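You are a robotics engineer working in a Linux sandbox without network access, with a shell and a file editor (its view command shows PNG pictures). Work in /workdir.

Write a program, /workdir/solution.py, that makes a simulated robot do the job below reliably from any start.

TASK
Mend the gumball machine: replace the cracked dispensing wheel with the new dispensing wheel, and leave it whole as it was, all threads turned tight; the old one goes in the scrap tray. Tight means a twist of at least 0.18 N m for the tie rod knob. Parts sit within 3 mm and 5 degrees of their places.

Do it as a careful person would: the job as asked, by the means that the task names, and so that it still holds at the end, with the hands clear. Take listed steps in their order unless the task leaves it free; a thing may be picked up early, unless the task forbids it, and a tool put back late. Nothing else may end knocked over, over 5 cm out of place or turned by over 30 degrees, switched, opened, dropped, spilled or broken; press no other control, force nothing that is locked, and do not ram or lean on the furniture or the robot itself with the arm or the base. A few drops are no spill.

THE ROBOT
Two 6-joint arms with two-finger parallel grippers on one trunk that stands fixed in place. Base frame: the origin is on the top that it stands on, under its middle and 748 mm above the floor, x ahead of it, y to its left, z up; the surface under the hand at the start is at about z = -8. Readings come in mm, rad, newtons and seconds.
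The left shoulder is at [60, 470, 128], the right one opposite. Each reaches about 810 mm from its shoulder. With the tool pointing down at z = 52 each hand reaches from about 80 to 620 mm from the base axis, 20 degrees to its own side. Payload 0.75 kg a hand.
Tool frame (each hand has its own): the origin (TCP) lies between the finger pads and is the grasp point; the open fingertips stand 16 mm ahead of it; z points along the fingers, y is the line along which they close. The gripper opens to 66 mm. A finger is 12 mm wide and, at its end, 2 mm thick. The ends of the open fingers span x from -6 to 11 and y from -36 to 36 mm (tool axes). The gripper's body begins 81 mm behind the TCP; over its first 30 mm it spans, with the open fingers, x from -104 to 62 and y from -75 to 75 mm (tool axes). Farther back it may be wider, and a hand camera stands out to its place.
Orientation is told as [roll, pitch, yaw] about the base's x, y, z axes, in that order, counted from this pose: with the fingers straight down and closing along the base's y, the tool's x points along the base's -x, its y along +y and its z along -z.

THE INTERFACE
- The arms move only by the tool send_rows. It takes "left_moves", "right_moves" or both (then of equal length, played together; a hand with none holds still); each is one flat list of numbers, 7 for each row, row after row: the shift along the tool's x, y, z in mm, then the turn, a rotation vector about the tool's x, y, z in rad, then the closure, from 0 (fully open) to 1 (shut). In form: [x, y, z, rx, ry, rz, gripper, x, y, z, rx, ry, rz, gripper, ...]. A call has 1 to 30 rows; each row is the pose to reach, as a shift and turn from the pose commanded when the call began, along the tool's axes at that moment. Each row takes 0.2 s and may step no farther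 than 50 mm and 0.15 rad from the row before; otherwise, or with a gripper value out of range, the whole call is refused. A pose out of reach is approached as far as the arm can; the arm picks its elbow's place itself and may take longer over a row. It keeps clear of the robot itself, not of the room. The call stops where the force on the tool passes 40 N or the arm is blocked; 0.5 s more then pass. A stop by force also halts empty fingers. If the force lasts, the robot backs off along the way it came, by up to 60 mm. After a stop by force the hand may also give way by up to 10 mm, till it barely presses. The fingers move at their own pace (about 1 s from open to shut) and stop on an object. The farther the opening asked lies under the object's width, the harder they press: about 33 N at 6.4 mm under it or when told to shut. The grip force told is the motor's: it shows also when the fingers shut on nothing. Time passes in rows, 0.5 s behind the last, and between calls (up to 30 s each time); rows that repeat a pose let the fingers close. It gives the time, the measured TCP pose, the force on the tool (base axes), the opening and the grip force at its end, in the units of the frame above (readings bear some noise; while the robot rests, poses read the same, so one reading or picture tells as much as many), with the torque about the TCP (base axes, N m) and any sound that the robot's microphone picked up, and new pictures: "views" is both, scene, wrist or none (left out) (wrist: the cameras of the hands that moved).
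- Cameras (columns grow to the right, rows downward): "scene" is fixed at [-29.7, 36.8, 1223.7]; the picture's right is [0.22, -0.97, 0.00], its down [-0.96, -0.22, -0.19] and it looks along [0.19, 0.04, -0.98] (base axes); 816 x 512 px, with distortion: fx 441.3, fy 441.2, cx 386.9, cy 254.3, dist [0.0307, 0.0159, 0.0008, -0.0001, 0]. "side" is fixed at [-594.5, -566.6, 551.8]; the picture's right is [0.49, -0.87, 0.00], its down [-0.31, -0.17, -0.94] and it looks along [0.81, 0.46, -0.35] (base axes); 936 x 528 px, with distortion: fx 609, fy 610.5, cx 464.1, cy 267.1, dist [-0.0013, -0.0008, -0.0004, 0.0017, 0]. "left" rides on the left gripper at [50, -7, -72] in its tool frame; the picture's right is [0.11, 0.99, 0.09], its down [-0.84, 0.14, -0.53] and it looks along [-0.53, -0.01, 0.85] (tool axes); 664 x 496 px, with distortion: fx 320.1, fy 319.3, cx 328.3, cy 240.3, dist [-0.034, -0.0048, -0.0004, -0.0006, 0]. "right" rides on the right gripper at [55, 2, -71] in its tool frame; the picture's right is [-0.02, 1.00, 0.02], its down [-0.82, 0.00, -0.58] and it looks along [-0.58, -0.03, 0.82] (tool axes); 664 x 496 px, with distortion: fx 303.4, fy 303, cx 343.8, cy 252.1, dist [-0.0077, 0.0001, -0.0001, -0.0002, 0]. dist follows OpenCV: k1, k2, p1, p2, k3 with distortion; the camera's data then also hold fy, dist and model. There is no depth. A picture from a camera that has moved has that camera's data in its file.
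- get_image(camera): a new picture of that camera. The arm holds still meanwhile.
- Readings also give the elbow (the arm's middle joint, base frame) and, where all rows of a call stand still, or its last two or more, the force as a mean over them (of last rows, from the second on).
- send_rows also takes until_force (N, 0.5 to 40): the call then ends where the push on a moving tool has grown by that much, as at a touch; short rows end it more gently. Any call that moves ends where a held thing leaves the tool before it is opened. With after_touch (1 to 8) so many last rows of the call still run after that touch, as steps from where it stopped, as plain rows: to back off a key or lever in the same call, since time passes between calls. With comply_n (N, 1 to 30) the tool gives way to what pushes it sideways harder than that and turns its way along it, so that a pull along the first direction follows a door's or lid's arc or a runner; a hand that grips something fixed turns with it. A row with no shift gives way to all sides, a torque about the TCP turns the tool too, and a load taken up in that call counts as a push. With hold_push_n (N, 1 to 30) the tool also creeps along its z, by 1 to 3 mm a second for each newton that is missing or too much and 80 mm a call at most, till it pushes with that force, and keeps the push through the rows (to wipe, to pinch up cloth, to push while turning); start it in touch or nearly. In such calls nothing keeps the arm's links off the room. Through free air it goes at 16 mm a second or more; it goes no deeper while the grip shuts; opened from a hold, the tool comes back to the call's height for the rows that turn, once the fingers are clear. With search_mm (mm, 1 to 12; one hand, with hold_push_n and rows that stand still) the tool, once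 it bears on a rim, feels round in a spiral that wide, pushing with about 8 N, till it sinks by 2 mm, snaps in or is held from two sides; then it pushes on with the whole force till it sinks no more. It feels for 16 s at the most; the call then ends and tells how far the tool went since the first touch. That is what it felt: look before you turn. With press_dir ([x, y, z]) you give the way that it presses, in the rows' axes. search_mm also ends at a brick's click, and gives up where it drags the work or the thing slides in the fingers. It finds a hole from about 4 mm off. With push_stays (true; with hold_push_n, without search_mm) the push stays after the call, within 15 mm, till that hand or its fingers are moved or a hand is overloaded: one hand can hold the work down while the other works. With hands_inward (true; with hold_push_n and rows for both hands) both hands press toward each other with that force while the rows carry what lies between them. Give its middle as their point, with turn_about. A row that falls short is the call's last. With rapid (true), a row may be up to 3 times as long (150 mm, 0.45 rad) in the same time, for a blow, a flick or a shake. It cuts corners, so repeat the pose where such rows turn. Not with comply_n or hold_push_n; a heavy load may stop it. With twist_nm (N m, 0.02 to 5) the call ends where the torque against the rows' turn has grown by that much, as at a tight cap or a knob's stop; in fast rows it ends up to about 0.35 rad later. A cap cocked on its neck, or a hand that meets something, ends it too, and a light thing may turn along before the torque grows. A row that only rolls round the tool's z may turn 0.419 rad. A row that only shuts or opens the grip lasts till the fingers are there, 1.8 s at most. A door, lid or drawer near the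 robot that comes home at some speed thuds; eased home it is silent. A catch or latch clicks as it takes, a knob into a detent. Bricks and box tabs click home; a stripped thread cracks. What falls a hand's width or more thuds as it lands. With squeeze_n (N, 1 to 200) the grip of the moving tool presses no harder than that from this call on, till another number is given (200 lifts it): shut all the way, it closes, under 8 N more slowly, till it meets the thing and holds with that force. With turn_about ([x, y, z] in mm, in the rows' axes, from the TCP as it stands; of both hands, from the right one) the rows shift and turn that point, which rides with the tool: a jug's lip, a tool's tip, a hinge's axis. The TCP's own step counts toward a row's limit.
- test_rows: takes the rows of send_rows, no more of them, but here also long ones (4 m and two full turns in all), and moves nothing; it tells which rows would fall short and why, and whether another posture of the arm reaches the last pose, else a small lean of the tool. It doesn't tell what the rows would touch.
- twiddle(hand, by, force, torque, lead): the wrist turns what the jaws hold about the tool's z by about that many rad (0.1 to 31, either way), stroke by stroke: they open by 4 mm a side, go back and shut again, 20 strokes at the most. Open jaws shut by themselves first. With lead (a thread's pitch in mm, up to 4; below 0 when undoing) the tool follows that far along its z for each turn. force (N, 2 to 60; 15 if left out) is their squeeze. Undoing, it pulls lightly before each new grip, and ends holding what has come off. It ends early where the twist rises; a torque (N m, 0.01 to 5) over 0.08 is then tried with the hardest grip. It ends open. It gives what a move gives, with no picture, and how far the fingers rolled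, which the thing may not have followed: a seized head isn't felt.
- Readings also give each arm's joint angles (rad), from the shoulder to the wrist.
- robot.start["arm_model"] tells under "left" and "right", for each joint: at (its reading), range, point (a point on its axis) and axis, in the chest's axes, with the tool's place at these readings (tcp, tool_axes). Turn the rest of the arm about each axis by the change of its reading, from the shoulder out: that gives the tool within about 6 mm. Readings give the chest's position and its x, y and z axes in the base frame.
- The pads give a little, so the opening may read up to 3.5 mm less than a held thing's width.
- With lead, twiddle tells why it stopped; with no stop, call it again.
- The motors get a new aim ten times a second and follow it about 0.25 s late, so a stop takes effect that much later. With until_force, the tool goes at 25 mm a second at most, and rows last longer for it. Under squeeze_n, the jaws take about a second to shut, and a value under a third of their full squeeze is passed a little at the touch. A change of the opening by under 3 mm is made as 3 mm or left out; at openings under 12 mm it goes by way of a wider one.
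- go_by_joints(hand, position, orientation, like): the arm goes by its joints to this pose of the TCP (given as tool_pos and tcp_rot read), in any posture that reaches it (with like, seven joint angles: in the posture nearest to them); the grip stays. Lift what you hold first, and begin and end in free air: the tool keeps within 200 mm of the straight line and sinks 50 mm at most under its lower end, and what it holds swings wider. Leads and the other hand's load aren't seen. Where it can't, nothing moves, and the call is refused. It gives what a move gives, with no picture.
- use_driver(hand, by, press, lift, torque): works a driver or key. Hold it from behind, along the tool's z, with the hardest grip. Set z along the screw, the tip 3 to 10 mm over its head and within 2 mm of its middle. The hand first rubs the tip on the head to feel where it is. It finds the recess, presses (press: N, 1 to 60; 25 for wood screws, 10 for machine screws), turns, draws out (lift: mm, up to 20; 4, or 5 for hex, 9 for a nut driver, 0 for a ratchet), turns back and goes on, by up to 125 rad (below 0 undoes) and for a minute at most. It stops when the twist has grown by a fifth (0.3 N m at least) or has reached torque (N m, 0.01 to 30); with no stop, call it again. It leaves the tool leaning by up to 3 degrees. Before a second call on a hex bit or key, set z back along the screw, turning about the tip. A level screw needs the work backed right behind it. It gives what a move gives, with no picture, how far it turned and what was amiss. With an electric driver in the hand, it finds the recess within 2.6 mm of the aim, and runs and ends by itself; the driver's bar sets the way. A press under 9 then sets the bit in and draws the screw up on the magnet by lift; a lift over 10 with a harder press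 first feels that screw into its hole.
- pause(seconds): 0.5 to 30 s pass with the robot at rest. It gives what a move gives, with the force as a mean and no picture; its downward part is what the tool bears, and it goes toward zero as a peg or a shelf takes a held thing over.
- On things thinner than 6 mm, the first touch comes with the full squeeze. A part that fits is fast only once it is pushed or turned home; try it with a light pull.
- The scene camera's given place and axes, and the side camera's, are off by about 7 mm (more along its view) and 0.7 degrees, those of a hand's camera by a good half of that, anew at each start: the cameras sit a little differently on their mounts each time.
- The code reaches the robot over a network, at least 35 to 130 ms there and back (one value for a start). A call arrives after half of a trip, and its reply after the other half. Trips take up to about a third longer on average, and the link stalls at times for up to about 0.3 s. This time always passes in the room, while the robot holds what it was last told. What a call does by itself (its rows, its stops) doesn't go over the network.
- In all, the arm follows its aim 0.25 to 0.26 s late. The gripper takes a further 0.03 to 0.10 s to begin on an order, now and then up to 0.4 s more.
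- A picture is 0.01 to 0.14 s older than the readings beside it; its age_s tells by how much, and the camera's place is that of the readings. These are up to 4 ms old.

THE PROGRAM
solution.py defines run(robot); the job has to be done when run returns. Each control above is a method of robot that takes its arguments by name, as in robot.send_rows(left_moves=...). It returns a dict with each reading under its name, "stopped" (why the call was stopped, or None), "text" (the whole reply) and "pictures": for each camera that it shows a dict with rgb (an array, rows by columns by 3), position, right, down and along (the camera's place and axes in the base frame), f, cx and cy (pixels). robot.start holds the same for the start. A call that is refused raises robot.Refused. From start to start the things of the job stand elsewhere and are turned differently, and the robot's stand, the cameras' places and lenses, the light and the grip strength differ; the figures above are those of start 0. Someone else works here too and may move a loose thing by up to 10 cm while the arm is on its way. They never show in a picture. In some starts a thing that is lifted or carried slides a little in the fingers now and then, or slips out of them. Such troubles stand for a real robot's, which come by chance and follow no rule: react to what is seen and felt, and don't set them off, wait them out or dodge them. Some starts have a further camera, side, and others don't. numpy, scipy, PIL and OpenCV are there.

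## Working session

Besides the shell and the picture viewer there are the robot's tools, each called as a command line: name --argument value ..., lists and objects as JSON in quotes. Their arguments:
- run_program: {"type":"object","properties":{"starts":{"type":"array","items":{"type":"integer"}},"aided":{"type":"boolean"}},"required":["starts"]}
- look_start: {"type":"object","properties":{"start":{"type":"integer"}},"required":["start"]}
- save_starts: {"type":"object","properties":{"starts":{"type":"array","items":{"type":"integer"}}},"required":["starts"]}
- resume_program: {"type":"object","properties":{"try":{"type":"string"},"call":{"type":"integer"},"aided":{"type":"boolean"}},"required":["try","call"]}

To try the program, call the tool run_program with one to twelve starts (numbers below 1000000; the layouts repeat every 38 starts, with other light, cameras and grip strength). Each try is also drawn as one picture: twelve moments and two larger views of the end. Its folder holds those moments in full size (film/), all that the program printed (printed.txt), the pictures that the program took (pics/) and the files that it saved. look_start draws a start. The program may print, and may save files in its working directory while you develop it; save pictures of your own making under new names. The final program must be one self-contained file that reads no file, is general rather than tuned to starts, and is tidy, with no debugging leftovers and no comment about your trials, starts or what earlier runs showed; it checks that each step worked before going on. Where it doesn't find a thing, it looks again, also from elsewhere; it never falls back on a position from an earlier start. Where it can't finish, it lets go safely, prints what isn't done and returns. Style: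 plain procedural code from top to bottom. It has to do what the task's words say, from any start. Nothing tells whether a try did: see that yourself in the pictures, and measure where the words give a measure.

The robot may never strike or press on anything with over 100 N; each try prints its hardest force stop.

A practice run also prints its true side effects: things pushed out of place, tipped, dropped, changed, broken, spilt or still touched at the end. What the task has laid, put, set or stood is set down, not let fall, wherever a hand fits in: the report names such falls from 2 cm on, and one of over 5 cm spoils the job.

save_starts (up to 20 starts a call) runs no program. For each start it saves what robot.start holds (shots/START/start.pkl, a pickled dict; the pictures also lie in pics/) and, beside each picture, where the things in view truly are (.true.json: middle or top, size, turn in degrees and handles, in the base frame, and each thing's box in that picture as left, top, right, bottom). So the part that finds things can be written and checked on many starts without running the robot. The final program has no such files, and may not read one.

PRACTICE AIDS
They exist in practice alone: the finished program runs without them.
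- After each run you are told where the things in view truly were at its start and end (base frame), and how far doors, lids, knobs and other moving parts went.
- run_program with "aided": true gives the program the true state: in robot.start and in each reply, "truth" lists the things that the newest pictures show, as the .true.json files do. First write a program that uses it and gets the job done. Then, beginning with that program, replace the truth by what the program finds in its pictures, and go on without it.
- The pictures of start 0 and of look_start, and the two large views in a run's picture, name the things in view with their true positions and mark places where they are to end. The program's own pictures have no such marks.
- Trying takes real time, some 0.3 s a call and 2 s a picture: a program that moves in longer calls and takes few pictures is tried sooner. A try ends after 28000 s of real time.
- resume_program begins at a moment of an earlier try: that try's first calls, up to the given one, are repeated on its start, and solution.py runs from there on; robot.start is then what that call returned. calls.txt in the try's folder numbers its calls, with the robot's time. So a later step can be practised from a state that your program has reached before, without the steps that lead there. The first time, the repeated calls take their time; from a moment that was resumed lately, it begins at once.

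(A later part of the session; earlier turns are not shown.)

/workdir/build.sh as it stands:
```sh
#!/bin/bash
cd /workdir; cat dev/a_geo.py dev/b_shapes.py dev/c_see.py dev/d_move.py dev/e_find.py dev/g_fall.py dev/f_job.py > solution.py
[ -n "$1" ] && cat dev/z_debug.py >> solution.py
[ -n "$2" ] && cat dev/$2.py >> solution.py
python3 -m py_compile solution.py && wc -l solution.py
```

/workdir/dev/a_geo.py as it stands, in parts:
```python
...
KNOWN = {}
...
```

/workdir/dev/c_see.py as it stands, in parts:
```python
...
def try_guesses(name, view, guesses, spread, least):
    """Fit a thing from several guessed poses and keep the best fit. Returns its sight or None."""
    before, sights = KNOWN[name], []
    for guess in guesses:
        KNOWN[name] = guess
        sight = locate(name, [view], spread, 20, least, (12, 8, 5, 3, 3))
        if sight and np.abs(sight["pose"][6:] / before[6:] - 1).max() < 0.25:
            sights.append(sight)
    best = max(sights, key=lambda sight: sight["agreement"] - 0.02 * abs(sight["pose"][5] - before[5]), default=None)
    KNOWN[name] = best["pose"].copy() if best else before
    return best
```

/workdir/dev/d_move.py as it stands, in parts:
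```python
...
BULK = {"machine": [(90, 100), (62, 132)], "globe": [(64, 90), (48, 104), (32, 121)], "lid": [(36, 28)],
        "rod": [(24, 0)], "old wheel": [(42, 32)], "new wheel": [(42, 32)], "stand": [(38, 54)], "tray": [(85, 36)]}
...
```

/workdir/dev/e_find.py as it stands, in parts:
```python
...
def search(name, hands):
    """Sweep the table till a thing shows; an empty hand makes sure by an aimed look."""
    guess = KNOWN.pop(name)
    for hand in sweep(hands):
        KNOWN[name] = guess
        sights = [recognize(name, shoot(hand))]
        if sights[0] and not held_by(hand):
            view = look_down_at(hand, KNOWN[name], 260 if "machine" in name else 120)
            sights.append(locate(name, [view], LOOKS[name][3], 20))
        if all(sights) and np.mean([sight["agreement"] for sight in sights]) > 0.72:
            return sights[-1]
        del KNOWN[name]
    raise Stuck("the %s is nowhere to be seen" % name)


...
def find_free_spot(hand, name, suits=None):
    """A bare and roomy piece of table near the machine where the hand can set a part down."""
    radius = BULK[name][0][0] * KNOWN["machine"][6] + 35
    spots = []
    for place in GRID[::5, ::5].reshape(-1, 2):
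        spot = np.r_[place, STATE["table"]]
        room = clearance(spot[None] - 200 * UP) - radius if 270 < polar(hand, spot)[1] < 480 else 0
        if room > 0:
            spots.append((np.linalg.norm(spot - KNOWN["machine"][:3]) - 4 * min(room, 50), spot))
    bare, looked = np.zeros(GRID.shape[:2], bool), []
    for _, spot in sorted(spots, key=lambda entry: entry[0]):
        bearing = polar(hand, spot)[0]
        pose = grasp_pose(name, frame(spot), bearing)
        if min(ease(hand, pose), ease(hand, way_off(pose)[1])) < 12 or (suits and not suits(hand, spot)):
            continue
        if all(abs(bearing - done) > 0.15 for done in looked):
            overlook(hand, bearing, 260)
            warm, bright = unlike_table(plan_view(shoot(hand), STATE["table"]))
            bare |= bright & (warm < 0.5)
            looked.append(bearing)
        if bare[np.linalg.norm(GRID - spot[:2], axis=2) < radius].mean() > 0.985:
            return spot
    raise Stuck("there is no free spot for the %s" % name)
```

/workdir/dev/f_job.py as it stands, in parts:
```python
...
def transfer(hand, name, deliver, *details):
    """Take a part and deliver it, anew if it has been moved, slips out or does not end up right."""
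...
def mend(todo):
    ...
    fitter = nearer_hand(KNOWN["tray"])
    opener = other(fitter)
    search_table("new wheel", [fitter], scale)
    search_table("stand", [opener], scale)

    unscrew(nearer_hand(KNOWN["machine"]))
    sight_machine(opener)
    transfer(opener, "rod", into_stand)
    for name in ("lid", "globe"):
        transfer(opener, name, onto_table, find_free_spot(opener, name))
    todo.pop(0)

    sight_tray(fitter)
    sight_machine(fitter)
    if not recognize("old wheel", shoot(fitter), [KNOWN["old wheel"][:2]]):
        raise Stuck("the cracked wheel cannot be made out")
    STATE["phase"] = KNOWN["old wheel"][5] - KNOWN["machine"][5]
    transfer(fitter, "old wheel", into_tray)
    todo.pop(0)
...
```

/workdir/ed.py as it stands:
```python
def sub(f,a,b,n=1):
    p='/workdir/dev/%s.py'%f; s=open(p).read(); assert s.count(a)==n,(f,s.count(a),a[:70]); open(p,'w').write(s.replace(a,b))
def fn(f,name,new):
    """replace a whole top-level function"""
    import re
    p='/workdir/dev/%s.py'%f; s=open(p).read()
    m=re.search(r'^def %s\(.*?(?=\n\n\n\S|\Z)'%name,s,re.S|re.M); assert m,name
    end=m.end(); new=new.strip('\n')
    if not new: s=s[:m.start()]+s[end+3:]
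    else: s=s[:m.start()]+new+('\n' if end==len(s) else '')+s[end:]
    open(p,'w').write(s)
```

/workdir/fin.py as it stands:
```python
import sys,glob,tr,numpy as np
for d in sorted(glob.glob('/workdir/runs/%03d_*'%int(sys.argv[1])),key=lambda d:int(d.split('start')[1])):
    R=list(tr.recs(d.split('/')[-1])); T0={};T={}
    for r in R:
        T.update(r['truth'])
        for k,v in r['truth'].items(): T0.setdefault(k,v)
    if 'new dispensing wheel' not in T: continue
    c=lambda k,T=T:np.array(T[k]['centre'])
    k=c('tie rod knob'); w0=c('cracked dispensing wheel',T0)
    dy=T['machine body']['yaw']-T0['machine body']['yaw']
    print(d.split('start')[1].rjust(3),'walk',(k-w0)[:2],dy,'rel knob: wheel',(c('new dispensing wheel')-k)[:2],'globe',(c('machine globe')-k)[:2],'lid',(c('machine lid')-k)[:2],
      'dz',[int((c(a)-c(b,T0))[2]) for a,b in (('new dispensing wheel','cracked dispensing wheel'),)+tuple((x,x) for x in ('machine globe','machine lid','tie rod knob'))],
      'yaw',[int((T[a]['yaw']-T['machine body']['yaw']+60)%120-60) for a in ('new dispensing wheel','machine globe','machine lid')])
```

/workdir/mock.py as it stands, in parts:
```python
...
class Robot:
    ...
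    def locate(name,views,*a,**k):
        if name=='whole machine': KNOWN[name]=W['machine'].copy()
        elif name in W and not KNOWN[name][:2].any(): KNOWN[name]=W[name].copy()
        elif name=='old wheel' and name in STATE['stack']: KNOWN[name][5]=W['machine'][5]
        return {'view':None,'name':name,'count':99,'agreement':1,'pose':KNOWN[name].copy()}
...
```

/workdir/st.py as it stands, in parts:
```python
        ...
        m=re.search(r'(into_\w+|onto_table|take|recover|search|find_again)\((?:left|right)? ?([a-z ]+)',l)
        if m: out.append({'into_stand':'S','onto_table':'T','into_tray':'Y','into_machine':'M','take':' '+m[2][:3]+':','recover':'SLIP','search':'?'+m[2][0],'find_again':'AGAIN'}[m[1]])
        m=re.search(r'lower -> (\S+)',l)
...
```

```bash
cd /workdir && cat > p8.py <<'EOF'
from ed import *
sub('c_see', '''        if sight and np.abs(sight["pose"][6:] / before[6:] - 1).max() < 0.25:
''', '''        if sight and abs(sight["pose"][5] - guess[5]) < 0.5 and np.abs(sight["pose"][6:] / guess[6:] - 1).max() < 0.25:
''')
sub('c_see', '''        KNOWN[name] = guess
        sight = locate(name, [view], spread, 20, least, (12, 8, 5, 3, 3))''', '''        KNOWN[name] = guess.copy()
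        sight = locate(name, [view], spread, 20, least, (12, 8, 5, 3, 3))''')
sub('e_find', '''    """A bare and roomy piece of table near the machine where the hand can set a part down."""
    radius = BULK[name][0][0] * KNOWN["machine"][6] + 35
    spots = []''',
 '''    """A bare and roomy piece of table, near the machine and off the edge, where the hand can set a part down."""
    size = BULK[name][0][0] * KNOWN["machine"][6]
    radius, spots = size + 35, []''')
sub('e_find', '''            spots.append((np.linalg.norm(spot - KNOWN["machine"][:3]) - 4 * min(room, 50), spot))
''', '''            brink = max(3 * size - spot[0], 0)
            spots.append((np.linalg.norm(spot - KNOWN["machine"][:3]) - 4 * min(room, 50) + 2 * brink, spot))
''')
sub('f_job', '''    for name in ("lid", "globe"):
        transfer(opener, name, onto_table, find_free_spot(opener, name))
''', '''    kept_free = find_free_spot(opener, "globe")
    lid_spot = find_free_spot(opener, "lid", lambda _, spot: np.linalg.norm(spot - kept_free) > 170)
    transfer(opener, "lid", onto_table, lid_spot)
    transfer(opener, "globe", onto_table, find_free_spot(opener, "globe"))
''')
EOF
python3 p8.py && ./build.sh debug && cat mock.py
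```

```text
1738 solution.py
# kinematic mock: perfect robot, perfect vision; finds reach / clearance problems on all layouts
from off import *
import off,traceback
G=vars(off)
class Robot:
    class Refused(Exception): pass
    def __init__(s,start): s.start=start; s.r={k:v for k,v in start.items() if k!='pictures'}; s.r['stopped']=None; s.t=0; s.minroom=(99,''); s.cmd={}
    def send_rows(s,twist_nm=None,**k):
        h='left' if 'left_moves' in k else 'right'; rows=np.reshape(k[h+'_moves'],(-1,7)); assert len(rows)<=30
        qa=STATE['joints'][h]; q=s.cmd.get(h,qa); p0=forward(h,q); db=np.array([4.5,8,8.5,2.3,2.5,5])/1000; last=np.eye(4); lo,hi=STATE['arm'][h]['range'].T
        for r in rows:
            f=frame(r[:3],turn(r[3:6])); d=np.linalg.inv(last)@f; last=f; w=turn_vector(d[:3,:3])
            if np.linalg.norm(d[:3,3])>50 or np.linalg.norm(w)>(.419 if np.abs(w[:2]).max()<1e-6 else .15): raise s.Refused('step')
            qa=q-np.clip(q-qa,-db,db); q,miss=inverse(h,p0@f,q)
            if miss>6 or (q<lo-.02).any() or (q>hi+.02).any(): raise Exception('reach %s %s'%(q,miss))
        s.cmd[h]=q; db=np.array([4.5,np.clip(polar(h,p0[:3,3])[1]/55,3,9),8.5,2.3,2.5,5])/1000; q=q-np.clip(q-qa,-db,db)
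        p=forward(h,q); r=dict(s.r); r[h+'_tool_pos']=p[:3,3]; r[h+'_tcp_rot']=Rotation.from_matrix(p[:3,:3]@DOWNWARD).as_euler('xyz')
        r[h+'_joint angles']=np.insert(q*STATE['arm'][h]['sense'],2,0); r[h+'_finger_gap']=66*(1-rows[-1,6]) if rows[-1,6]<1 else s.width
        s.t+=.6+.2*len(rows); s.r=r; return r
def one(n,seed,jit=0):
    rng=np.random.default_rng(seed); T=truths(n); st=shot(n); R=Robot(st); sc=T['tie rod knob']['size'][2]/154; z=T['scrap tray']['foot_top_z'][0]
    def P(k,y=0,s=sc): return np.r_[np.array(T[k]['centre'][:2])+rng.uniform(-jit,jit,2),z,0,0,np.radians(T[k]['yaw']+y),s,1,1]
    W={'machine':P('tie rod knob'),'tray':P('scrap tray',0,1),'new wheel':P('new dispensing wheel',rng.uniform(0,120) if jit else 0)}
    side=-np.sign(W['tray'][1]); W['stand']=np.r_[W['machine'][0]+rng.uniform(-20,45)+.4*abs(W['machine'][1]),min(abs(W['machine'][1]+side*rng.uniform(290,350)),420)*side,z,0,0,0,sc,1,1]
    sh=np.array([60,470*side]); d=W['stand'][:2]-sh; W['stand'][:2]=sh+d*max(1,158/np.linalg.norm(d))
    def locate(name,views,*a,**k):
        if name=='whole machine': KNOWN[name]=W['machine'].copy()
        elif name in W and not KNOWN[name][:2].any(): KNOWN[name]=W[name].copy()
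        elif name=='old wheel' and name in STATE['stack']: KNOWN[name][5]=W['machine'][5]
        return {'view':None,'name':name,'count':99,'agreement':1,'pose':KNOWN[name].copy()}
    def recognize(name,view,places=None):
        if name in W and not places and polar(view['hand'],W[name])[1]>660: return None
        return locate(name,[view])
    def lower(hand,goal,mouths,*a): move(hand,goal,step=10); return -15
    take0=G.setdefault('take0',G['take'])
    def take(hand,name): R.width=GRASPS[name][1]*sc; R.what=name; r=take0(hand,name); log.append("%s %.1f%s"%(name[:3],wrap(heading_of(tool(hand))-polar(hand,tool(hand)[:3,3])[0]),"" if name=='rod' or abs(np.arcsin(-tool(hand)[2,0])-GRASPS[name][2])<.1 else " LEAN%.2f"%-tool(hand)[2,0])); return r
    def screw(hand):
        R.width=30*sc; reach_knob(hand,8); grip_knob(hand,8,-STROKE/2); roll(hand,STROKE,1.5); release_knob(hand); leave_knob(hand); return True
    f0=G.setdefault('f0',G['find_free_spot'])
    def ffs(h,n): s=f0(h,n); log.append('@%d,%d'%tuple(s[:2])); return s
    G.update(fit_fingers=lambda h,p:(make_view(h,st['pictures'][h]),overlook(h,-np.sign(shoulder(h)[1])*1.3),{'view':None,'name':'f'})[2],locate=locate,recognize=recognize,shoot=lambda h:{'hand':h},fit=lambda *a:[],adjust=lambda *a:0,plan_view=lambda *a:0,lower=lower,take=take,unscrew=screw,screw_in=screw,find_free_spot=ffs,
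      unlike_table=lambda p:(np.zeros(GRID.shape[:2]),(GRID[...,0]>-60)&(GRID[...,0]<(400 if n==3 else 680))))
    G['put'].__defaults__=(None,lower)
    log=[]; G['print']=lambda *a:log.append(a[0][:60]) if 'mended' not in a[0] else 0
    m0=G.setdefault('m0',G['mend'])
    def mend(t):
        try: m0(t)
        except Exception as e: log.append('FAIL '+'>'.join(f.name for f in traceback.extract_tb(e.__traceback__)[2:])+' '+getattr(R,'what','')+' '+repr(e)[:60]+' stand %s'%W['stand'][:2].round())
    G['mend']=mend; run(R); return '%d t%d %s'%(n,R.t,' | '.join(log))
if __name__=='__main__':
    import builtins
    seed,jit=int(sys.argv[1]),float(sys.argv[2])
    for n in map(int,sys.argv[3:] or range(38)): builtins.print(one(n,seed*100+n,jit),flush=True)
```

```bash
cd /workdir && sed -i "s/def ffs(h,n): s=f0(h,n);/def ffs(h,n,*a): s=f0(h,n,*a);/" mock.py && (python3 mock.py 1 8 $(seq 0 18) > m1.txt 2>&1 & python3 mock.py 1 8 $(seq 19 37) > m2.txt 2>&1; wait; cat m1.txt m2.txt | cut -c1-200)
```

```text
0 t317 rod -0.3 | @380,140 | @140,180 | lid -0.0 | @380,140 | glo -0.0 | old 0.0 | new -0.3 | glo -0.0 | lid -0.2 | rod -1.1
1 t302 rod -0.6 | @340,200 | @100,200 | lid 0.0 | @340,200 | glo 0.0 | old -0.0 | new 0.0 | glo -0.0 | lid 0.3 | rod -1.6
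2 t313 rod -0.5 | @360,140 | @160,180 | lid -0.0 | @360,140 | glo 0.0 | old -0.0 | new 0.0 | glo -0.0 | lid 0.3 | rod -1.4
3 t311 rod 0.5 | @300,-160 | @100,-180 | lid -0.0 | @300,-160 | glo 0.0 | old -0.0 | new 0.3 | glo 0.0 | lid -0.3 | rod 1.6
4 t302 rod -0.3 | @320,180 | @80,200 | lid 0.0 | @320,180 | glo 0.0 | old -0.0 | new 0.1 | glo 0.0 | lid 0.3 | rod -1.6
5 t313 rod -0.3 | @340,160 | @100,180 | lid -0.0 | @340,160 | glo 0.0 | old -0.0 | new 0.0 LEAN-0.20 | glo -0.0 | lid 0.3 | rod -1.4
6 t306 rod -0.6 | @400,180 | @60,200 | lid 0.0 | @400,180 | glo 0.0 | old -0.0 | new -0.4 | glo -0.0 | lid 0.3 | rod -1.6
7 t312 rod -0.3 | @380,200 | @100,200 | lid -0.0 | @380,200 | glo 0.0 | old 0.0 | new 0.4 | glo -0.0 | lid 0.3 | rod -1.2
8 t315 rod -0.6 | @360,140 | @120,160 | lid -0.0 | @360,140 | glo -0.0 | old 0.0 | new -0.6 LEAN0.05 | glo -0.0 | lid -0.5 | rod -1.1
9 t301 rod -0.5 | @360,180 | @100,180 | lid -0.0 | @360,180 | glo -0.0 | old 0.0 | new -0.1 | glo 0.0 | lid -0.3 | rod -1.4
10 t308 rod -0.6 | @340,100 | @120,140 | lid -0.0 | @340,100 | glo 0.0 | old 0.0 | new -0.0 LEAN-0.20 | glo -0.0 | lid 0.3 | rod -0.9
11 t311 rod -0.3 | @380,120 | @120,140 | lid -0.0 | @380,120 | glo -0.0 | old 0.0 | new 0.3 | glo -0.0 | lid -0.3 | rod -0.6
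12 t308 rod -0.3 | @340,140 | @40,180 | lid -0.0 | @340,140 | glo -0.0 | old -0.0 | new 0.1 | glo -0.0 | lid 0.3 | rod -1.6
13 t295 rod -0.6 | @340,180 | @80,200 | lid -0.0 | @340,180 | glo 0.0 | old 0.0 | new -0.0 | glo 0.0 | lid 0.5 | rod -1.6
14 t302 rod -0.5 | @360,200 | @100,200 | lid -0.0 | @360,200 | glo -0.0 | old -0.0 | new -0.7 | glo -0.0 | lid -0.3 | rod -1.6
15 t312 rod -0.5 | @360,140 | @100,160 | lid 0.0 | @360,140 | glo 0.0 | old -0.0 | new -0.0 LEAN-0.20 | glo 0.0 | lid 0.3 | rod -1.1
16 t309 rod -0.3 | @380,120 | @100,180 | lid 0.0 | @380,120 | glo 0.0 | old -0.0 | new -0.1 | glo -0.0 | lid 0.3 | rod -1.4
17 t308 rod -0.3 | @360,100 | @120,120 | lid -0.0 | @360,100 | glo 0.0 | old -0.0 | new 0.7 LEAN-0.20 | glo -0.0 | lid 0.3 | rod -0.6
18 t315 rod -0.3 | @380,160 | @120,180 | lid -0.0 | @380,160 | glo -0.0 | old -0.0 | new 0.4 | glo -0.0 | lid -0.3 | rod -1.1
19 t301 rod -0.5 | @300,200 | @80,200 | lid -0.0 | @300,200 | glo -0.0 | old 0.0 | new -0.3 | glo 0.0 | lid 0.5 | rod -1.6
20 t299 rod -0.5 | @340,180 | @120,200 | lid -0.0 | @340,180 | glo 0.0 | old -0.0 | new 0.0 | glo -0.0 | lid 0.3 | rod -1.6
21 t310 rod -0.5 | @300,140 | @60,160 | lid 0.0 | @300,140 | glo 0.0 | old 0.0 | new -0.0 LEAN-0.20 | glo -0.0 | lid 0.3 | rod -1.4
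22 t309 rod -0.5 | @280,200 | @100,180 | lid -0.0 | @280,200 | glo 0.0 | old -0.0 | new 0.3 | glo 0.0 | lid 0.3 | rod -1.6
23 t302 rod -0.6 | @360,220 | @80,200 | lid 0.0 | @360,220 | glo 0.0 | old -0.0 | new -0.6 | glo -0.0 | lid 0.3 | rod -1.6
24 t302 rod -0.3 | @340,160 | @100,200 | lid -0.0 | @340,160 | glo 0.0 | old -0.0 | new 0.3 | glo 0.0 | lid 0.3 | rod -1.6
25 t305 rod -0.3 | @380,160 | @100,200 | lid -0.0 | @380,160 | glo -0.0 | old 0.0 | new 0.1 | glo -0.0 | lid -0.3 | rod -1.2
26 t316 rod -0.5 | @340,100 | @100,160 | lid -0.0 | @340,100 | glo 0.0 | old 0.0 | new 1.5 | glo -0.0 | lid 0.3 | rod -1.2
27 t300 rod -0.6 | @360,120 | @100,200 | lid -0.0 | @360,120 | glo -0.0 | old -0.0 | new -0.6 | glo -0.0 | lid 0.3 | rod -1.4
28 t311 rod -0.5 | @380,120 | @100,180 | lid -0.0 | @380,120 | glo -0.0 | old -0.0 | new 0.4 | glo -0.0 | lid 0.3 | rod -1.2
29 t303 rod -0.6 | @360,100 | @120,200 | lid 0.0 | @360,100 | glo 0.0 | old -0.0 | new 0.4 | glo -0.0 | lid 0.5 | rod -1.6
30 t312 rod -0.5 | @340,120 | @140,140 | lid -0.0 | @340,120 | glo 0.0 | old -0.0 | new 1.2 | glo 0.0 | lid 0.3 | rod -1.1
31 t299 rod -0.6 | @340,220 | @80,200 | lid 0.0 | @340,220 | glo -0.0 | old -0.0 | new 0.1 | glo -0.0 | lid -0.3 | rod -1.6
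32 t310 rod -0.3 | @380,180 | @220,240 | lid -0.0 | @400,140 | glo -0.0 | old -0.0 | new -0.1 | glo 0.0 | lid -0.3 | rod -1.6
33 t300 rod -0.3 | @360,120 | @100,200 | lid -0.0 | @360,120 | glo 0.0 | old -0.0 | new -0.0 | glo 0.0 | lid 0.3 | rod -1.6
34 t317 rod -0.3 | @380,120 | @100,160 | lid -0.0 | @380,120 | glo -0.0 | old -0.0 | new -0.0 LEAN0.05 | glo -0.0 | lid 0.3 | rod -0.9
35 t299 rod -0.6 | @340,180 | @100,200 | lid 0.0 | @340,180 | glo 0.0 | old -0.0 | new 0.0 | glo -0.0 | lid 0.3 | rod -1.6
36 t313 rod -0.3 | @320,140 | @100,120 | lid -0.0 | @320,140 | glo 0.0 | old -0.0 | new -1.3 | glo 0.0 | lid 0.5 | rod -1.1
37 t311 rod -0.3 | @360,120 | @100,140 | lid -0.0 | @360,120 | glo 0.0 | old -0.0 | new -0.0 LEAN-0.20 | glo 0.0 | lid 0.3 | rod -0.9
```

```bash
cd /workdir && cp -r dev bak/dev_032; sed -i "s/'find_again':'AGAIN'}/'find_again':'AGAIN','into_place':'SLIP'}/" st.py; python3 st.py 031 | cut -c1-260
```

```text
78 t669.0 F13 ?w?w?t?n?s free rod:S lid:T glo:T old:Y<old#247 0.47> new:M<new#282 x>(1) glo:M(1) lid:M(7)(0) rod:M(-18)(-0)<rod#420 0.58> notfree tight0.38
81 t681.6 F14 ?w?w<who#35 0.64>?t?n<new#45 x>?s free rod:S lid:T glo:T<tra#235 0.67> old:Y new:M<new#281 0.49><new#281 x>(1) glo:M(1) lid:M(-0) rod:M(-22)(2)<rod#413 0.55> notfree tight0.35
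84 t496.9 F18 ?w?w?t?n?s free rod:S lid:T glo:T old:Y<old#249 0.48> new:M<new#279 0.50>(1) glo:MSLIPAGAIN
89 t641.3 F19 ?w?w?t?n?s free rod:S lid:T glo:T old:Y new:M<new#281 0.49>(0) glo:M(0) lid:M(-1) rod:M(-19)(-1)<rod#396 0.58> notfree tight0.37
92 t689.3 F16 ?w?w?t<tra#43 0.57>?n?s free rod:S lid:T glo:T<tra#211 x>?t old:Y new:<new#251 x>AGAIN?n new:M<new#268 x>(1) glo:M(1) lid:M(-0) rod:M(-19)(-0)<rod#384 0.63> notfree tight0.34
93 t709.6 F15 ?w?w?t?n?s free rod:S lid:T glo:T old:Y new:M<new#264 0.55>(1) glo:M(6)(8)(1) lid:M(-1) rod:M(-18)(-0)<rod#418 0.62> notfree tight0.34
96 t36.5 F5 ?w?w<who#16 x><who#18 x><who#20 x><who#22 x><who#24 x><who#26 x>
99 t646.3 F17 ?w?w?t?n?s<sta#49 x><sta#51 0.60><sta#53 x> free rod:S lid:T glo:T old:Y<old#234 0.50> new:M<new#265 x>(-0) glo:M(1) lid:M(0) rod:M(-18)(-0)<rod#377 0.63> notfree tight0.32
101 t673.5 F18 ?w?w?t?n?s free rod:S lid:T glo:T old:Y<old#235 x> new:M<new#263 x>(0) glo:M<glo#298 x>(1) lid:<lid#329 x>AGAIN?l<lid#331 x><lid#333 x> lid:M(1) rod:M(-20)(-0)<rod#413 0.57> notfree tight0.32
104 t682.7 F16 ?w?w?t?n?s free rod:S lid:T glo:T old:Y new:M<new#276 x>(0) glo:M<glo#309 x>(1) lid:<lid#324 x>AGAIN?l lid:M(-0) rod:M(-19)(-1)<rod#405 0.53> notfree tight0.33
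105 t653.4 F14 ?w?w?t?n?s free rod:S lid:T glo:T old:SLIP old:Y new:M<new#277 0.46>(1) glo:M(1) lid:M(-1) rod:M(-19)(1)<rod#391 0.60> notfree tight0.34
109 t645.5 F17 ?w?w?t?n?s free rod:S lid:T glo:T old:Y<old#242 x> new:M<new#274 x>(0) glo:M(1) lid:M(-0) rod:M(-19)(-1)<rod#389 0.56> notfree tight0.32
```

run_program --starts '[96,79,76,77,80,82,83,85,86,87,88,90]' --aided true

```text
start 96: the program ran to its end; ended at 660 s after 481 calls; force stops 0; side effects: none; picture: runs/032_start96/film.png
truly, at the start (base frame, mm): new dispensing wheel middle [142.0, -109.0, 11.0], turned -126.0 degrees; machine globe middle [180.0, 14.0, 152.0], turned -89.0 degrees; machine lid middle [180.0, 14.0, 214.0], turned -89.0 degrees; tie rod knob middle [180.0, 14.0, 176.0], turned -89.0 degrees; cracked dispensing wheel middle [179.0, 14.0, 97.0], turned -89.0 degrees; gum scrap top [181.0, -263.0, -1.0], turned -105.0 degrees; machine leaflet middle [410.0, -277.0, 123.0], turned -82.0 degrees; scrap tray middle [181.0, -263.0, 13.0], turned -105.0 degrees; machine body middle [175.0, 14.0, 56.0], turned -89.0 degrees
truly, at the end (base frame, mm): new dispensing wheel middle [179.0, 13.0, 97.0], turned -88.0 degrees; machine globe middle [180.0, 14.0, 152.0], turned -88.0 degrees; machine lid middle [180.0, 14.0, 214.0], turned -91.0 degrees; tie rod knob middle [180.0, 14.0, 176.0], turned -18.0 degrees; cracked dispensing wheel middle [181.0, -266.0, 14.0], turned -100.0 degrees; gum scrap top [181.0, -263.0, -1.0], turned -105.0 degrees; scrap tray middle [181.0, -263.0, 13.0], turned -105.0 degrees; machine leaflet middle [410.0, -277.0, 123.0], turned -82.0 degrees; machine body middle [175.0, 14.0, 56.0], turned -89.0 degrees
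The machine is mended.

start 79: the program ran to its end; ended at 690 s after 503 calls; force stops 0; side effects: none; picture: runs/032_start79/film.png
truly, at the start (base frame, mm): new dispensing wheel middle [268.0, 180.0, 10.0], turned -69.0 degrees; machine globe middle [149.0, 10.0, 147.0], turned 88.0 degrees; machine lid middle [149.0, 10.0, 206.0], turned 88.0 degrees; tie rod knob middle [149.0, 10.0, 169.0], turned 88.0 degrees; cracked dispensing wheel middle [149.0, 10.0, 93.0], turned 88.0 degrees; gum scrap top [105.0, 270.0, -1.0], turned 105.0 degrees; scrap tray middle [105.0, 270.0, 13.0], turned 105.0 degrees
truly, at the end (base frame, mm): new dispensing wheel middle [151.0, 8.0, 93.0], turned -152.0 degrees; machine globe middle [151.0, 9.0, 147.0], turned 87.0 degrees; machine lid middle [152.0, 8.0, 206.0], turned 90.0 degrees; tie rod knob middle [151.0, 7.0, 169.0], turned -152.0 degrees; cracked dispensing wheel middle [106.0, 267.0, 14.0], turned 91.0 degrees; gum scrap top [105.0, 270.0, -1.0], turned 105.0 degrees; scrap tray middle [105.0, 270.0, 13.0], turned 105.0 degrees; machine leaflet middle [-190.0, 119.0, 135.0], turned 89.0 degrees; machine body middle [156.0, 7.0, 54.0], turned 88.0 degrees
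The machine is mended.

start 76: the program ran to its end; ended at 733 s after 533 calls; force stops 0; side effects: none; picture: runs/032_start76/film.png
truly, at the start (base frame, mm): new dispensing wheel middle [32.0, -213.0, 9.0], turned -104.0 degrees; machine globe middle [196.0, -27.0, 161.0], turned -96.0 degrees; machine lid middle [196.0, -27.0, 227.0], turned -96.0 degrees; tie rod knob middle [196.0, -27.0, 186.0], turned -96.0 degrees; cracked dispensing wheel middle [196.0, -27.0, 102.0], turned -96.0 degrees; gum scrap top [213.0, -340.0, -4.0], turned -79.0 degrees; scrap tray middle [213.0, -340.0, 9.0], turned -79.0 degrees; machine leaflet middle [538.0, -232.0, 117.0], turned -98.0 degrees; machine body middle [191.0, -27.0, 57.0], turned -96.0 degrees
truly, at the end (base frame, mm): new dispensing wheel middle [198.0, -27.0, 102.0], turned -96.0 degrees; machine globe middle [198.0, -27.0, 161.0], turned -96.0 degrees; machine lid middle [199.0, -28.0, 227.0], turned -97.0 degrees; tie rod knob middle [198.0, -27.0, 186.0], turned 101.0 degrees; cracked dispensing wheel middle [216.0, -337.0, 12.0], turned -129.0 degrees; gum scrap top [213.0, -340.0, -4.0], turned -79.0 degrees; scrap tray middle [213.0, -340.0, 9.0], turned -79.0 degrees; machine body middle [193.0, -27.0, 57.0], turned -96.0 degrees
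The machine is mended.

start 77: the program ran to its end; ended at 608 s after 460 calls; force stops 0; side effects: none; picture: runs/032_start77/film.png
truly, at the start (base frame, mm): new dispensing wheel middle [-6.0, -199.0, 11.0], turned 128.0 degrees; machine globe middle [186.0, 39.0, 143.0], turned -98.0 degrees; machine lid middle [186.0, 39.0, 200.0], turned -98.0 degrees; tie rod knob middle [186.0, 39.0, 164.0], turned -98.0 degrees; cracked dispensing wheel middle [186.0, 39.0, 92.0], turned -98.0 degrees; gum scrap top [231.0, -211.0, 2.0], turned -100.0 degrees; machine leaflet middle [474.0, -153.0, 139.0], turned -77.0 degrees; scrap tray middle [231.0, -211.0, 16.0], turned -100.0 degrees; machine body middle [181.0, 39.0, 53.0], turned -98.0 degrees
truly, at the end (base frame, mm): new dispensing wheel middle [185.0, 38.0, 92.0], turned 147.0 degrees; machine globe middle [186.0, 37.0, 143.0], turned -93.0 degrees; machine lid middle [186.0, 38.0, 200.0], turned -92.0 degrees; tie rod knob middle [186.0, 39.0, 164.0], turned -12.0 degrees; cracked dispensing wheel middle [232.0, -208.0, 16.0], turned -109.0 degrees; gum scrap top [231.0, -211.0, 2.0], turned -100.0 degrees; scrap tray middle [231.0, -211.0, 16.0], turned -100.0 degrees; machine body middle [181.0, 39.0, 53.0], turned -94.0 degrees
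The machine is mended.

start 80: the program ran to its end; ended at 679 s after 507 calls; force stops 0; side effects: none; picture: runs/032_start80/film.png
truly, at the start (base frame, mm): new dispensing wheel middle [42.0, -194.0, 12.0], turned 17.0 degrees; machine globe middle [156.0, 1.0, 159.0], turned -92.0 degrees; machine lid middle [156.0, 1.0, 222.0], turned -92.0 degrees; tie rod knob middle [156.0, 1.0, 183.0], turned -92.0 degrees; cracked dispensing wheel middle [155.0, 1.0, 102.0], turned -92.0 degrees; gum scrap top [196.0, -267.0, 0.0], turned -86.0 degrees; machine leaflet middle [425.0, -311.0, 132.0], turned -83.0 degrees; scrap tray middle [196.0, -267.0, 13.0], turned -86.0 degrees
truly, at the end (base frame, mm): new dispensing wheel middle [156.0, 0.0, 102.0], turned 27.0 degrees; machine globe middle [156.0, 3.0, 159.0], turned -93.0 degrees; machine lid middle [156.0, 2.0, 222.0], turned -93.0 degrees; tie rod knob middle [156.0, 1.0, 183.0], turned -108.0 degrees; cracked dispensing wheel middle [195.0, -265.0, 16.0], turned -109.0 degrees; gum scrap top [196.0, -266.0, 0.0], turned -86.0 degrees; scrap tray middle [196.0, -266.0, 13.0], turned -86.0 degrees; machine leaflet middle [425.0, -311.0, 132.0], turned -83.0 degrees; machine body middle [151.0, 1.0, 59.0], turned -92.0 degrees
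The lid slipped out of the fingers.
The machine is mended.

start 82: the program ran to its end; ended at 364 s after 239 calls; force stops 0; side effects: none; picture: runs/032_start82/film.png
truly, at the start (base frame, mm): new dispensing wheel middle [64.0, -194.0, 11.0], turned -24.0 degrees; machine globe middle [200.0, 81.0, 143.0], turned -105.0 degrees; machine lid middle [200.0, 81.0, 200.0], turned -105.0 degrees; tie rod knob middle [200.0, 81.0, 164.0], turned -105.0 degrees; cracked dispensing wheel middle [200.0, 81.0, 91.0], turned -105.0 degrees; gum scrap top [228.0, -187.0, 0.0], turned -107.0 degrees; machine body middle [196.0, 82.0, 53.0], turned -105.0 degrees; machine leaflet middle [488.0, -89.0, 120.0], turned -99.0 degrees; scrap tray middle [228.0, -187.0, 13.0], turned -107.0 degrees
truly, at the end (base frame, mm): new dispensing wheel middle [64.0, -194.0, 11.0], turned -24.0 degrees; machine globe middle [203.0, 84.0, 143.0], turned -101.0 degrees; machine lid middle [44.0, 194.0, 9.0], turned -110.0 degrees; tie rod knob middle [215.0, 418.0, 73.0], turned 120.0 degrees; cracked dispensing wheel middle [202.0, 83.0, 91.0], turned -102.0 degrees; gum scrap top [228.0, -187.0, 0.0], turned -107.0 degrees; scrap tray middle [228.0, -187.0, 13.0], turned -107.0 degrees; machine body middle [198.0, 84.0, 53.0], turned -102.0 degrees
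The globe slipped out of the fingers.
Stopped: the globe is nowhere to be seen. Not done: opening the machine, scrapping the cracked wheel, fitting the new wheel, putting the globe back, putting the lid back, screwing the tie rod tight.

start 83: the program ran to its end; ended at 632 s after 483 calls; force stops 0; side effects: none; picture: runs/032_start83/film.png
truly, at the start (base frame, mm): new dispensing wheel middle [7.0, -165.0, 11.0], turned -83.0 degrees; machine globe middle [194.0, 49.0, 161.0], turned -107.0 degrees; machine lid middle [194.0, 49.0, 225.0], turned -107.0 degrees; tie rod knob middle [194.0, 49.0, 185.0], turned -107.0 degrees; cracked dispensing wheel middle [194.0, 49.0, 102.0], turned -107.0 degrees; gum scrap top [182.0, -236.0, -1.0], turned -94.0 degrees; machine leaflet middle [436.0, -124.0, 124.0], turned -115.0 degrees; machine body middle [189.0, 51.0, 59.0], turned -107.0 degrees; scrap tray middle [182.0, -236.0, 13.0], turned -94.0 degrees
truly, at the end (base frame, mm): new dispensing wheel middle [192.0, 47.0, 102.0], turned -108.0 degrees; machine globe middle [194.0, 47.0, 161.0], turned -102.0 degrees; machine lid middle [194.0, 47.0, 225.0], turned -107.0 degrees; tie rod knob middle [193.0, 47.0, 185.0], turned -68.0 degrees; cracked dispensing wheel middle [182.0, -237.0, 15.0], turned -121.0 degrees; gum scrap top [182.0, -236.0, -1.0], turned -94.0 degrees; scrap tray middle [182.0, -236.0, 13.0], turned -94.0 degrees; machine body middle [188.0, 49.0, 59.0], turned -107.0 degrees
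The machine is mended.

start 85: the program ran to its end; ended at 661 s after 507 calls; force stops 0; side effects: none; picture: runs/032_start85/film.png
truly, at the start (base frame, mm): new dispensing wheel middle [85.0, -147.0, 8.0], turned 84.0 degrees; machine globe middle [202.0, 0.0, 149.0], turned -87.0 degrees; machine lid middle [202.0, 0.0, 210.0], turned -87.0 degrees; tie rod knob middle [202.0, 0.0, 172.0], turned -87.0 degrees; cracked dispensing wheel middle [202.0, 0.0, 94.0], turned -87.0 degrees; gum scrap top [204.0, -253.0, -3.0], turned -101.0 degrees; machine leaflet middle [422.0, -356.0, 116.0], turned -108.0 degrees; scrap tray middle [204.0, -253.0, 11.0], turned -101.0 degrees; machine body middle [197.0, -1.0, 53.0], turned -87.0 degrees
truly, at the end (base frame, mm): new dispensing wheel middle [201.0, 1.0, 94.0], turned 31.0 degrees; machine globe middle [202.0, 0.0, 149.0], turned -90.0 degrees; machine lid middle [202.0, -1.0, 210.0], turned -92.0 degrees; tie rod knob middle [201.0, 0.0, 172.0], turned -114.0 degrees; cracked dispensing wheel middle [207.0, -251.0, 12.0], turned -101.0 degrees; gum scrap top [204.0, -253.0, -3.0], turned -101.0 degrees; scrap tray middle [204.0, -253.0, 11.0], turned -101.0 degrees; machine leaflet middle [422.0, -356.0, 116.0], turned -108.0 degrees; machine body middle [196.0, 0.0, 53.0], turned -89.0 degrees
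The machine is mended.

start 86: the program ran to its end; ended at 659 s after 483 calls; force stops 0; side effects: none; picture: runs/032_start86/film.png
truly, at the start (base frame, mm): new dispensing wheel middle [8.0, -307.0, 5.0], turned 22.0 degrees; machine globe middle [168.0, -45.0, 136.0], turned -106.0 degrees; machine lid middle [168.0, -45.0, 192.0], turned -106.0 degrees; tie rod knob middle [168.0, -45.0, 157.0], turned -106.0 degrees; cracked dispensing wheel middle [167.0, -45.0, 85.0], turned -106.0 degrees; gum scrap top [195.0, -310.0, -5.0], turned -90.0 degrees; machine leaflet middle [414.0, -254.0, 120.0], turned -107.0 degrees; scrap tray middle [195.0, -310.0, 7.0], turned -90.0 degrees
truly, at the end (base frame, mm): new dispensing wheel middle [165.0, -44.0, 85.0], turned 12.0 degrees; machine globe middle [165.0, -42.0, 136.0], turned -108.0 degrees; machine lid middle [165.0, -43.0, 192.0], turned -110.0 degrees; tie rod knob middle [165.0, -43.0, 157.0], turned -148.0 degrees; cracked dispensing wheel middle [194.0, -311.0, 8.0], turned 120.0 degrees; gum scrap top [195.0, -310.0, -5.0], turned -90.0 degrees; scrap tray middle [195.0, -310.0, 7.0], turned -90.0 degrees; machine body middle [161.0, -41.0, 46.0], turned -108.0 degrees; machine leaflet middle [414.0, -254.0, 120.0], turned -107.0 degrees
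The machine is mended.

start 87: the program ran to its end; ended at 633 s after 479 calls; force stops 0; side effects: none; picture: runs/032_start87/film.png
truly, at the start (base frame, mm): new dispensing wheel middle [115.0, -177.0, 9.0], turned 174.0 degrees; machine globe middle [198.0, -43.0, 156.0], turned -98.0 degrees; machine lid middle [198.0, -43.0, 220.0], turned -98.0 degrees; tie rod knob middle [198.0, -43.0, 180.0], turned -98.0 degrees; cracked dispensing wheel middle [198.0, -43.0, 99.0], turned -98.0 degrees; gum scrap top [227.0, -323.0, -2.0], turned -81.0 degrees; machine leaflet middle [456.0, -354.0, 125.0], turned -100.0 degrees; scrap tray middle [227.0, -323.0, 10.0], turned -81.0 degrees; machine body middle [193.0, -42.0, 56.0], turned -98.0 degrees
truly, at the end (base frame, mm): new dispensing wheel middle [198.0, -43.0, 99.0], turned 142.0 degrees; machine globe middle [199.0, -41.0, 156.0], turned -99.0 degrees; machine lid middle [199.0, -42.0, 220.0], turned -97.0 degrees; tie rod knob middle [198.0, -42.0, 180.0], turned 17.0 degrees; cracked dispensing wheel middle [227.0, -324.0, 13.0], turned -127.0 degrees; gum scrap top [227.0, -323.0, -2.0], turned -81.0 degrees; scrap tray middle [227.0, -323.0, 10.0], turned -81.0 degrees; machine body middle [193.0, -41.0, 56.0], turned -98.0 degrees; machine leaflet middle [456.0, -354.0, 125.0], turned -100.0 degrees
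The machine is mended.

start 88: the program ran to its end; ended at 654 s after 486 calls; force stops 0; side effects: none; picture: runs/032_start88/film.png
truly, at the start (base frame, mm): new dispensing wheel middle [63.0, -213.0, 10.0], turned 47.0 degrees; machine globe middle [153.0, -6.0, 163.0], turned -87.0 degrees; machine lid middle [153.0, -6.0, 228.0], turned -87.0 degrees; tie rod knob middle [153.0, -6.0, 187.0], turned -87.0 degrees; cracked dispensing wheel middle [153.0, -6.0, 103.0], turned -87.0 degrees; gum scrap top [205.0, -257.0, -2.0], turned -84.0 degrees; scrap tray middle [205.0, -257.0, 12.0], turned -84.0 degrees; machine leaflet middle [455.0, -170.0, 136.0], turned -86.0 degrees
truly, at the end (base frame, mm): new dispensing wheel middle [152.0, -4.0, 103.0], turned 32.0 degrees; machine globe middle [152.0, -1.0, 163.0], turned -89.0 degrees; machine lid middle [152.0, -2.0, 228.0], turned -91.0 degrees; tie rod knob middle [152.0, -3.0, 187.0], turned 164.0 degrees; cracked dispensing wheel middle [205.0, -255.0, 14.0], turned -111.0 degrees; gum scrap top [205.0, -257.0, -2.0], turned -84.0 degrees; scrap tray middle [205.0, -257.0, 13.0], turned -84.0 degrees; machine body middle [146.0, -3.0, 59.0], turned -89.0 degrees
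The machine is mended.

start 90: the program ran to its end; ended at 577 s after 433 calls; force stops 0; side effects: none; picture: runs/032_start90/film.png
truly, at the start (base frame, mm): new dispensing wheel middle [33.0, -113.0, 9.0], turned 80.0 degrees; machine globe middle [185.0, 52.0, 148.0], turned -102.0 degrees; machine lid middle [185.0, 52.0, 208.0], turned -102.0 degrees; tie rod knob middle [185.0, 52.0, 170.0], turned -102.0 degrees; cracked dispensing wheel middle [185.0, 52.0, 94.0], turned -102.0 degrees; gum scrap top [188.0, -181.0, -2.0], turned -95.0 degrees; machine body middle [180.0, 53.0, 53.0], turned -102.0 degrees; machine leaflet middle [457.0, -103.0, 120.0], turned -87.0 degrees; scrap tray middle [188.0, -181.0, 11.0], turned -95.0 degrees
truly, at the end (base frame, mm): new dispensing wheel middle [185.0, 51.0, 94.0], turned 138.0 degrees; machine globe middle [187.0, 51.0, 148.0], turned -100.0 degrees; machine lid middle [186.0, 52.0, 208.0], turned -98.0 degrees; tie rod knob middle [186.0, 52.0, 170.0], turned 129.0 degrees; cracked dispensing wheel middle [186.0, -180.0, 13.0], turned -110.0 degrees; gum scrap top [188.0, -181.0, -2.0], turned -95.0 degrees; scrap tray middle [188.0, -181.0, 11.0], turned -95.0 degrees; machine body middle [181.0, 53.0, 53.0], turned -102.0 degrees
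The machine is mended.
```

```bash
cd /workdir; N=$(grep -n "fell_into_place" runs/032_start82/log.txt | head -1 | cut -d: -f1); sed -n "$((N-9)),$((N+8))p" runs/032_start82/log.txt | cut -c1-200; python3 st.py 032 | cut -c1-250; python3 fin.py 032
```

```text
 281.1 #203        . l n1 P[197.4  86.2 201.7] h-1.23 l0.45 F[1.8, -4.8, 1.5] T[0.05, 0.05, -0.06] gap 65.5 gf 0 
 282.6 #204      . l n1 P[197.   86.5 201.6] h-1.23 l0.45 F[2.8, -5.3, 0.1] T[0.07, 0.12, -0.02] gap 53.0 gf 33 
 282.6 #204    take -> True 
 282.6 #204    lift(left globe)
 284.0 #205      . l n4 P[196.3  89.4 221.8] h-1.23 l0.44 F[0.9, -0.7, -4.0] T[-0.1, 0.03, -0.06] gap 53.0 gf 33 
 284.0 #205    onto_table(left globe [360.   240.    -3.31])
 284.0 #205      put(left globe    8)
 284.0 #205        travel(left P[359.8 240.8 124.2] h-0.67 l0.45)
 285.9 #206          . l n14 P[232.5 110.2 266.8] h-1.13 l0.46 F[0.4, -1.3, 1.8] T[0.06, 0.03, 0.02] gap 0.0 gf 23 !! ['stopped in row 4 (left hand): the held thing left the tool; the commanded pose i
 285.9 #206    fell_into_place(left globe)
 287.4 #207      . l n1 P[232.  110.2 266.8] h-1.13 l0.46 F[-0.5, 0.8, -0.8] T[-0.03, -0.06, 0.09] gap 65.9 gf 0 
 289.6 #208      . l n8 P[217.6 140.6 299.4] h-1.13 l0.46 F[1.4, -3.4, 3.6] T[-0.06, -0.02, 0.0] gap 65.9 gf 0 
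 289.6 #208    fell_into_place -> False 
 289.6 #208    find_again(left globe)
 289.6 #208      stand_globe_up(left)
 289.6 #208        find_globe(left)
 289.6 #208          travel(left P[106.8 301.3 330. ] h-1.30 l0.12)
 292.0 #209            . l n9 P[104.7 303.6 331.5] h-1.30 l0.13 F[1.3, -2.4, 3.3] T[-0.03, -0.04, -0.08] gap 65.9 gf 0 
76 t732.7 F21 ?w?w?t?n?s free rod:S lid:T glo:T old:Y<old#248 x> new:M<new#279 x>(0) glo:M(1) lid:M(-1) rod:M(-17)(4)(-22)(-0)<rod#432 0.62> notfree tight0.36
77 t607.7 F14 ?w?w?t?n?s free rod:S lid:T glo:T old:Y new:M<new#260 0.50>(0) glo:M(1) lid:M(-1) rod:M(-17)(0)<rod#374 0.64> notfree tight0.35
79 t690.4 F17 ?w?w?t<tra#44 0.52>?n?s free rod:S lid:T glo:T old:Y new:M<new#289 0.48>(-0) glo:M(1) lid:M(0) rod:M(-16)(-0)<rod#404 x> notfree tight0.34
80 t678.8 F18 ?w?w?t?n?s<sta#48 x> free rod:S lid:T glo:T old:Y new:M<new#278 0.49>(0) glo:M(0) lid:MSLIPAGAIN?l lid:M(-0) rod:M(-21)(-0)<rod#422 0.58> notfree tight0.33
82 t363.8 F12 ?w?w?t?n?s free rod:S lid:T glo:TSLIPAGAIN
83 t632.1 F18 ?w?w?t?n?s free rod:S lid:T glo:T old:Y new:M<new#269 0.48>(0) glo:M(1) lid:M(0) rod:M<rod#367 0.62><rod#367 0.63><rod#367 0.61>(-21)(-1) notfree tight0.39
85 t660.5 F16 ?w?w?t?n?s free rod:S lid:T glo:T old:Y<old#241 0.49> new:M<new#269 0.47>(0) glo:M(1) lid:M(-1) rod:M(-19)(-0)<rod#386 0.64> notfree tight0.23
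86 t658.7 F27 ?w?w?t?n?s free rod:S lid:T glo:T old:Y<old#244 0.49> new:M(1) glo:M(0) lid:M(-0) rod:M(-17)(0)<rod#405 0.62> notfree tight0.35
87 t633.4 F16 ?w?w?t?n?s free rod:S lid:T glo:T old:Y<old#241 0.46> new:M<new#273 0.45>(0) glo:M(1) lid:M(0) rod:M(-23)(-0)<rod#392 0.56> notfree tight0.35
88 t653.6 F20 ?w?w?t?n?s free rod:S lid:T glo:T old:Y<old#241 x> new:M<new#275 0.45>(-0) glo:M(1) lid:M(1) rod:M(-20)(-2)<rod#390 0.62> notfree tight0.34
90 t577.0 F14 ?w?w?t?n?s free rod:S lid:T glo:T old:Y new:M<new#258 0.52>(0) glo:M(1) lid:M(-1) rod:M(-16)(0)<rod#365 0.60> notfree tight0.35
96 t660.2 F19 ?w?w?t?n?s free rod:S lid:T glo:T old:Y<old#240 0.48> new:M<new#273 0.49>(-0) glo:M(0) lid:M(0) rod:M(-19)(-0)<rod#388 0.61> notfree tight0.32
 76 walk [2. 0.] 0.0 rel knob: wheel [0. 0.] globe [0. 0.] lid [ 1. -1.] dz [0, 0, 0, 0] yaw [0, 0, -1]
 77 walk [0. 0.] 4.0 rel knob: wheel [-1. -1.] globe [ 0. -2.] lid [ 0. -1.] dz [0, 0, 0, 0] yaw [1, 1, 2]
 79 walk [ 2. -3.] 0.0 rel knob: wheel [0. 1.] globe [0. 2.] lid [1. 1.] dz [0, 0, 0, 0] yaw [0, -1, 2]
 80 walk [1. 0.] 0.0 rel knob: wheel [ 0. -1.] globe [0. 2.] lid [0. 1.] dz [0, 0, 0, 0] yaw [-1, -1, -1]
 82 walk [ 15. 337.] 3.0 rel knob: wheel [-151. -612.] globe [ -12. -334.] lid [-171. -224.] dz [-80, 0, -191, -91] yaw [-42, 1, -8]
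 83 walk [-1. -2.] 0.0 rel knob: wheel [-1.  0.] globe [1. 0.] lid [1. 0.] dz [0, 0, 0, 0] yaw [-1, 5, 0]
 85 walk [-1.  0.] -2.0 rel knob: wheel [0. 1.] globe [1. 0.] lid [ 1. -1.] dz [0, 0, 0, 0] yaw [0, -1, -3]
 86 walk [-2.  2.] -2.0 rel knob: wheel [ 0. -1.] globe [0. 1.] lid [0. 0.] dz [0, 0, 0, 0] yaw [0, 0, -2]
 87 walk [0. 1.] 0.0 rel knob: wheel [ 0. -1.] globe [1. 1.] lid [1. 0.] dz [0, 0, 0, 0] yaw [0, -1, 1]
 88 walk [-1.  3.] -2.0 rel knob: wheel [ 0. -1.] globe [0. 2.] lid [0. 1.] dz [0, 0, 0, 0] yaw [1, 0, -2]
 90 walk [1. 0.] 0.0 rel knob: wheel [-1. -1.] globe [ 1. -1.] lid [0. 0.] dz [0, 0, 0, 0] yaw [0, 2, 4]
 96 walk [1. 0.] 0.0 rel knob: wheel [-1. -1.] globe [0. 0.] lid [0. 0.] dz [0, 0, 0, 0] yaw [1, 1, -2]
```

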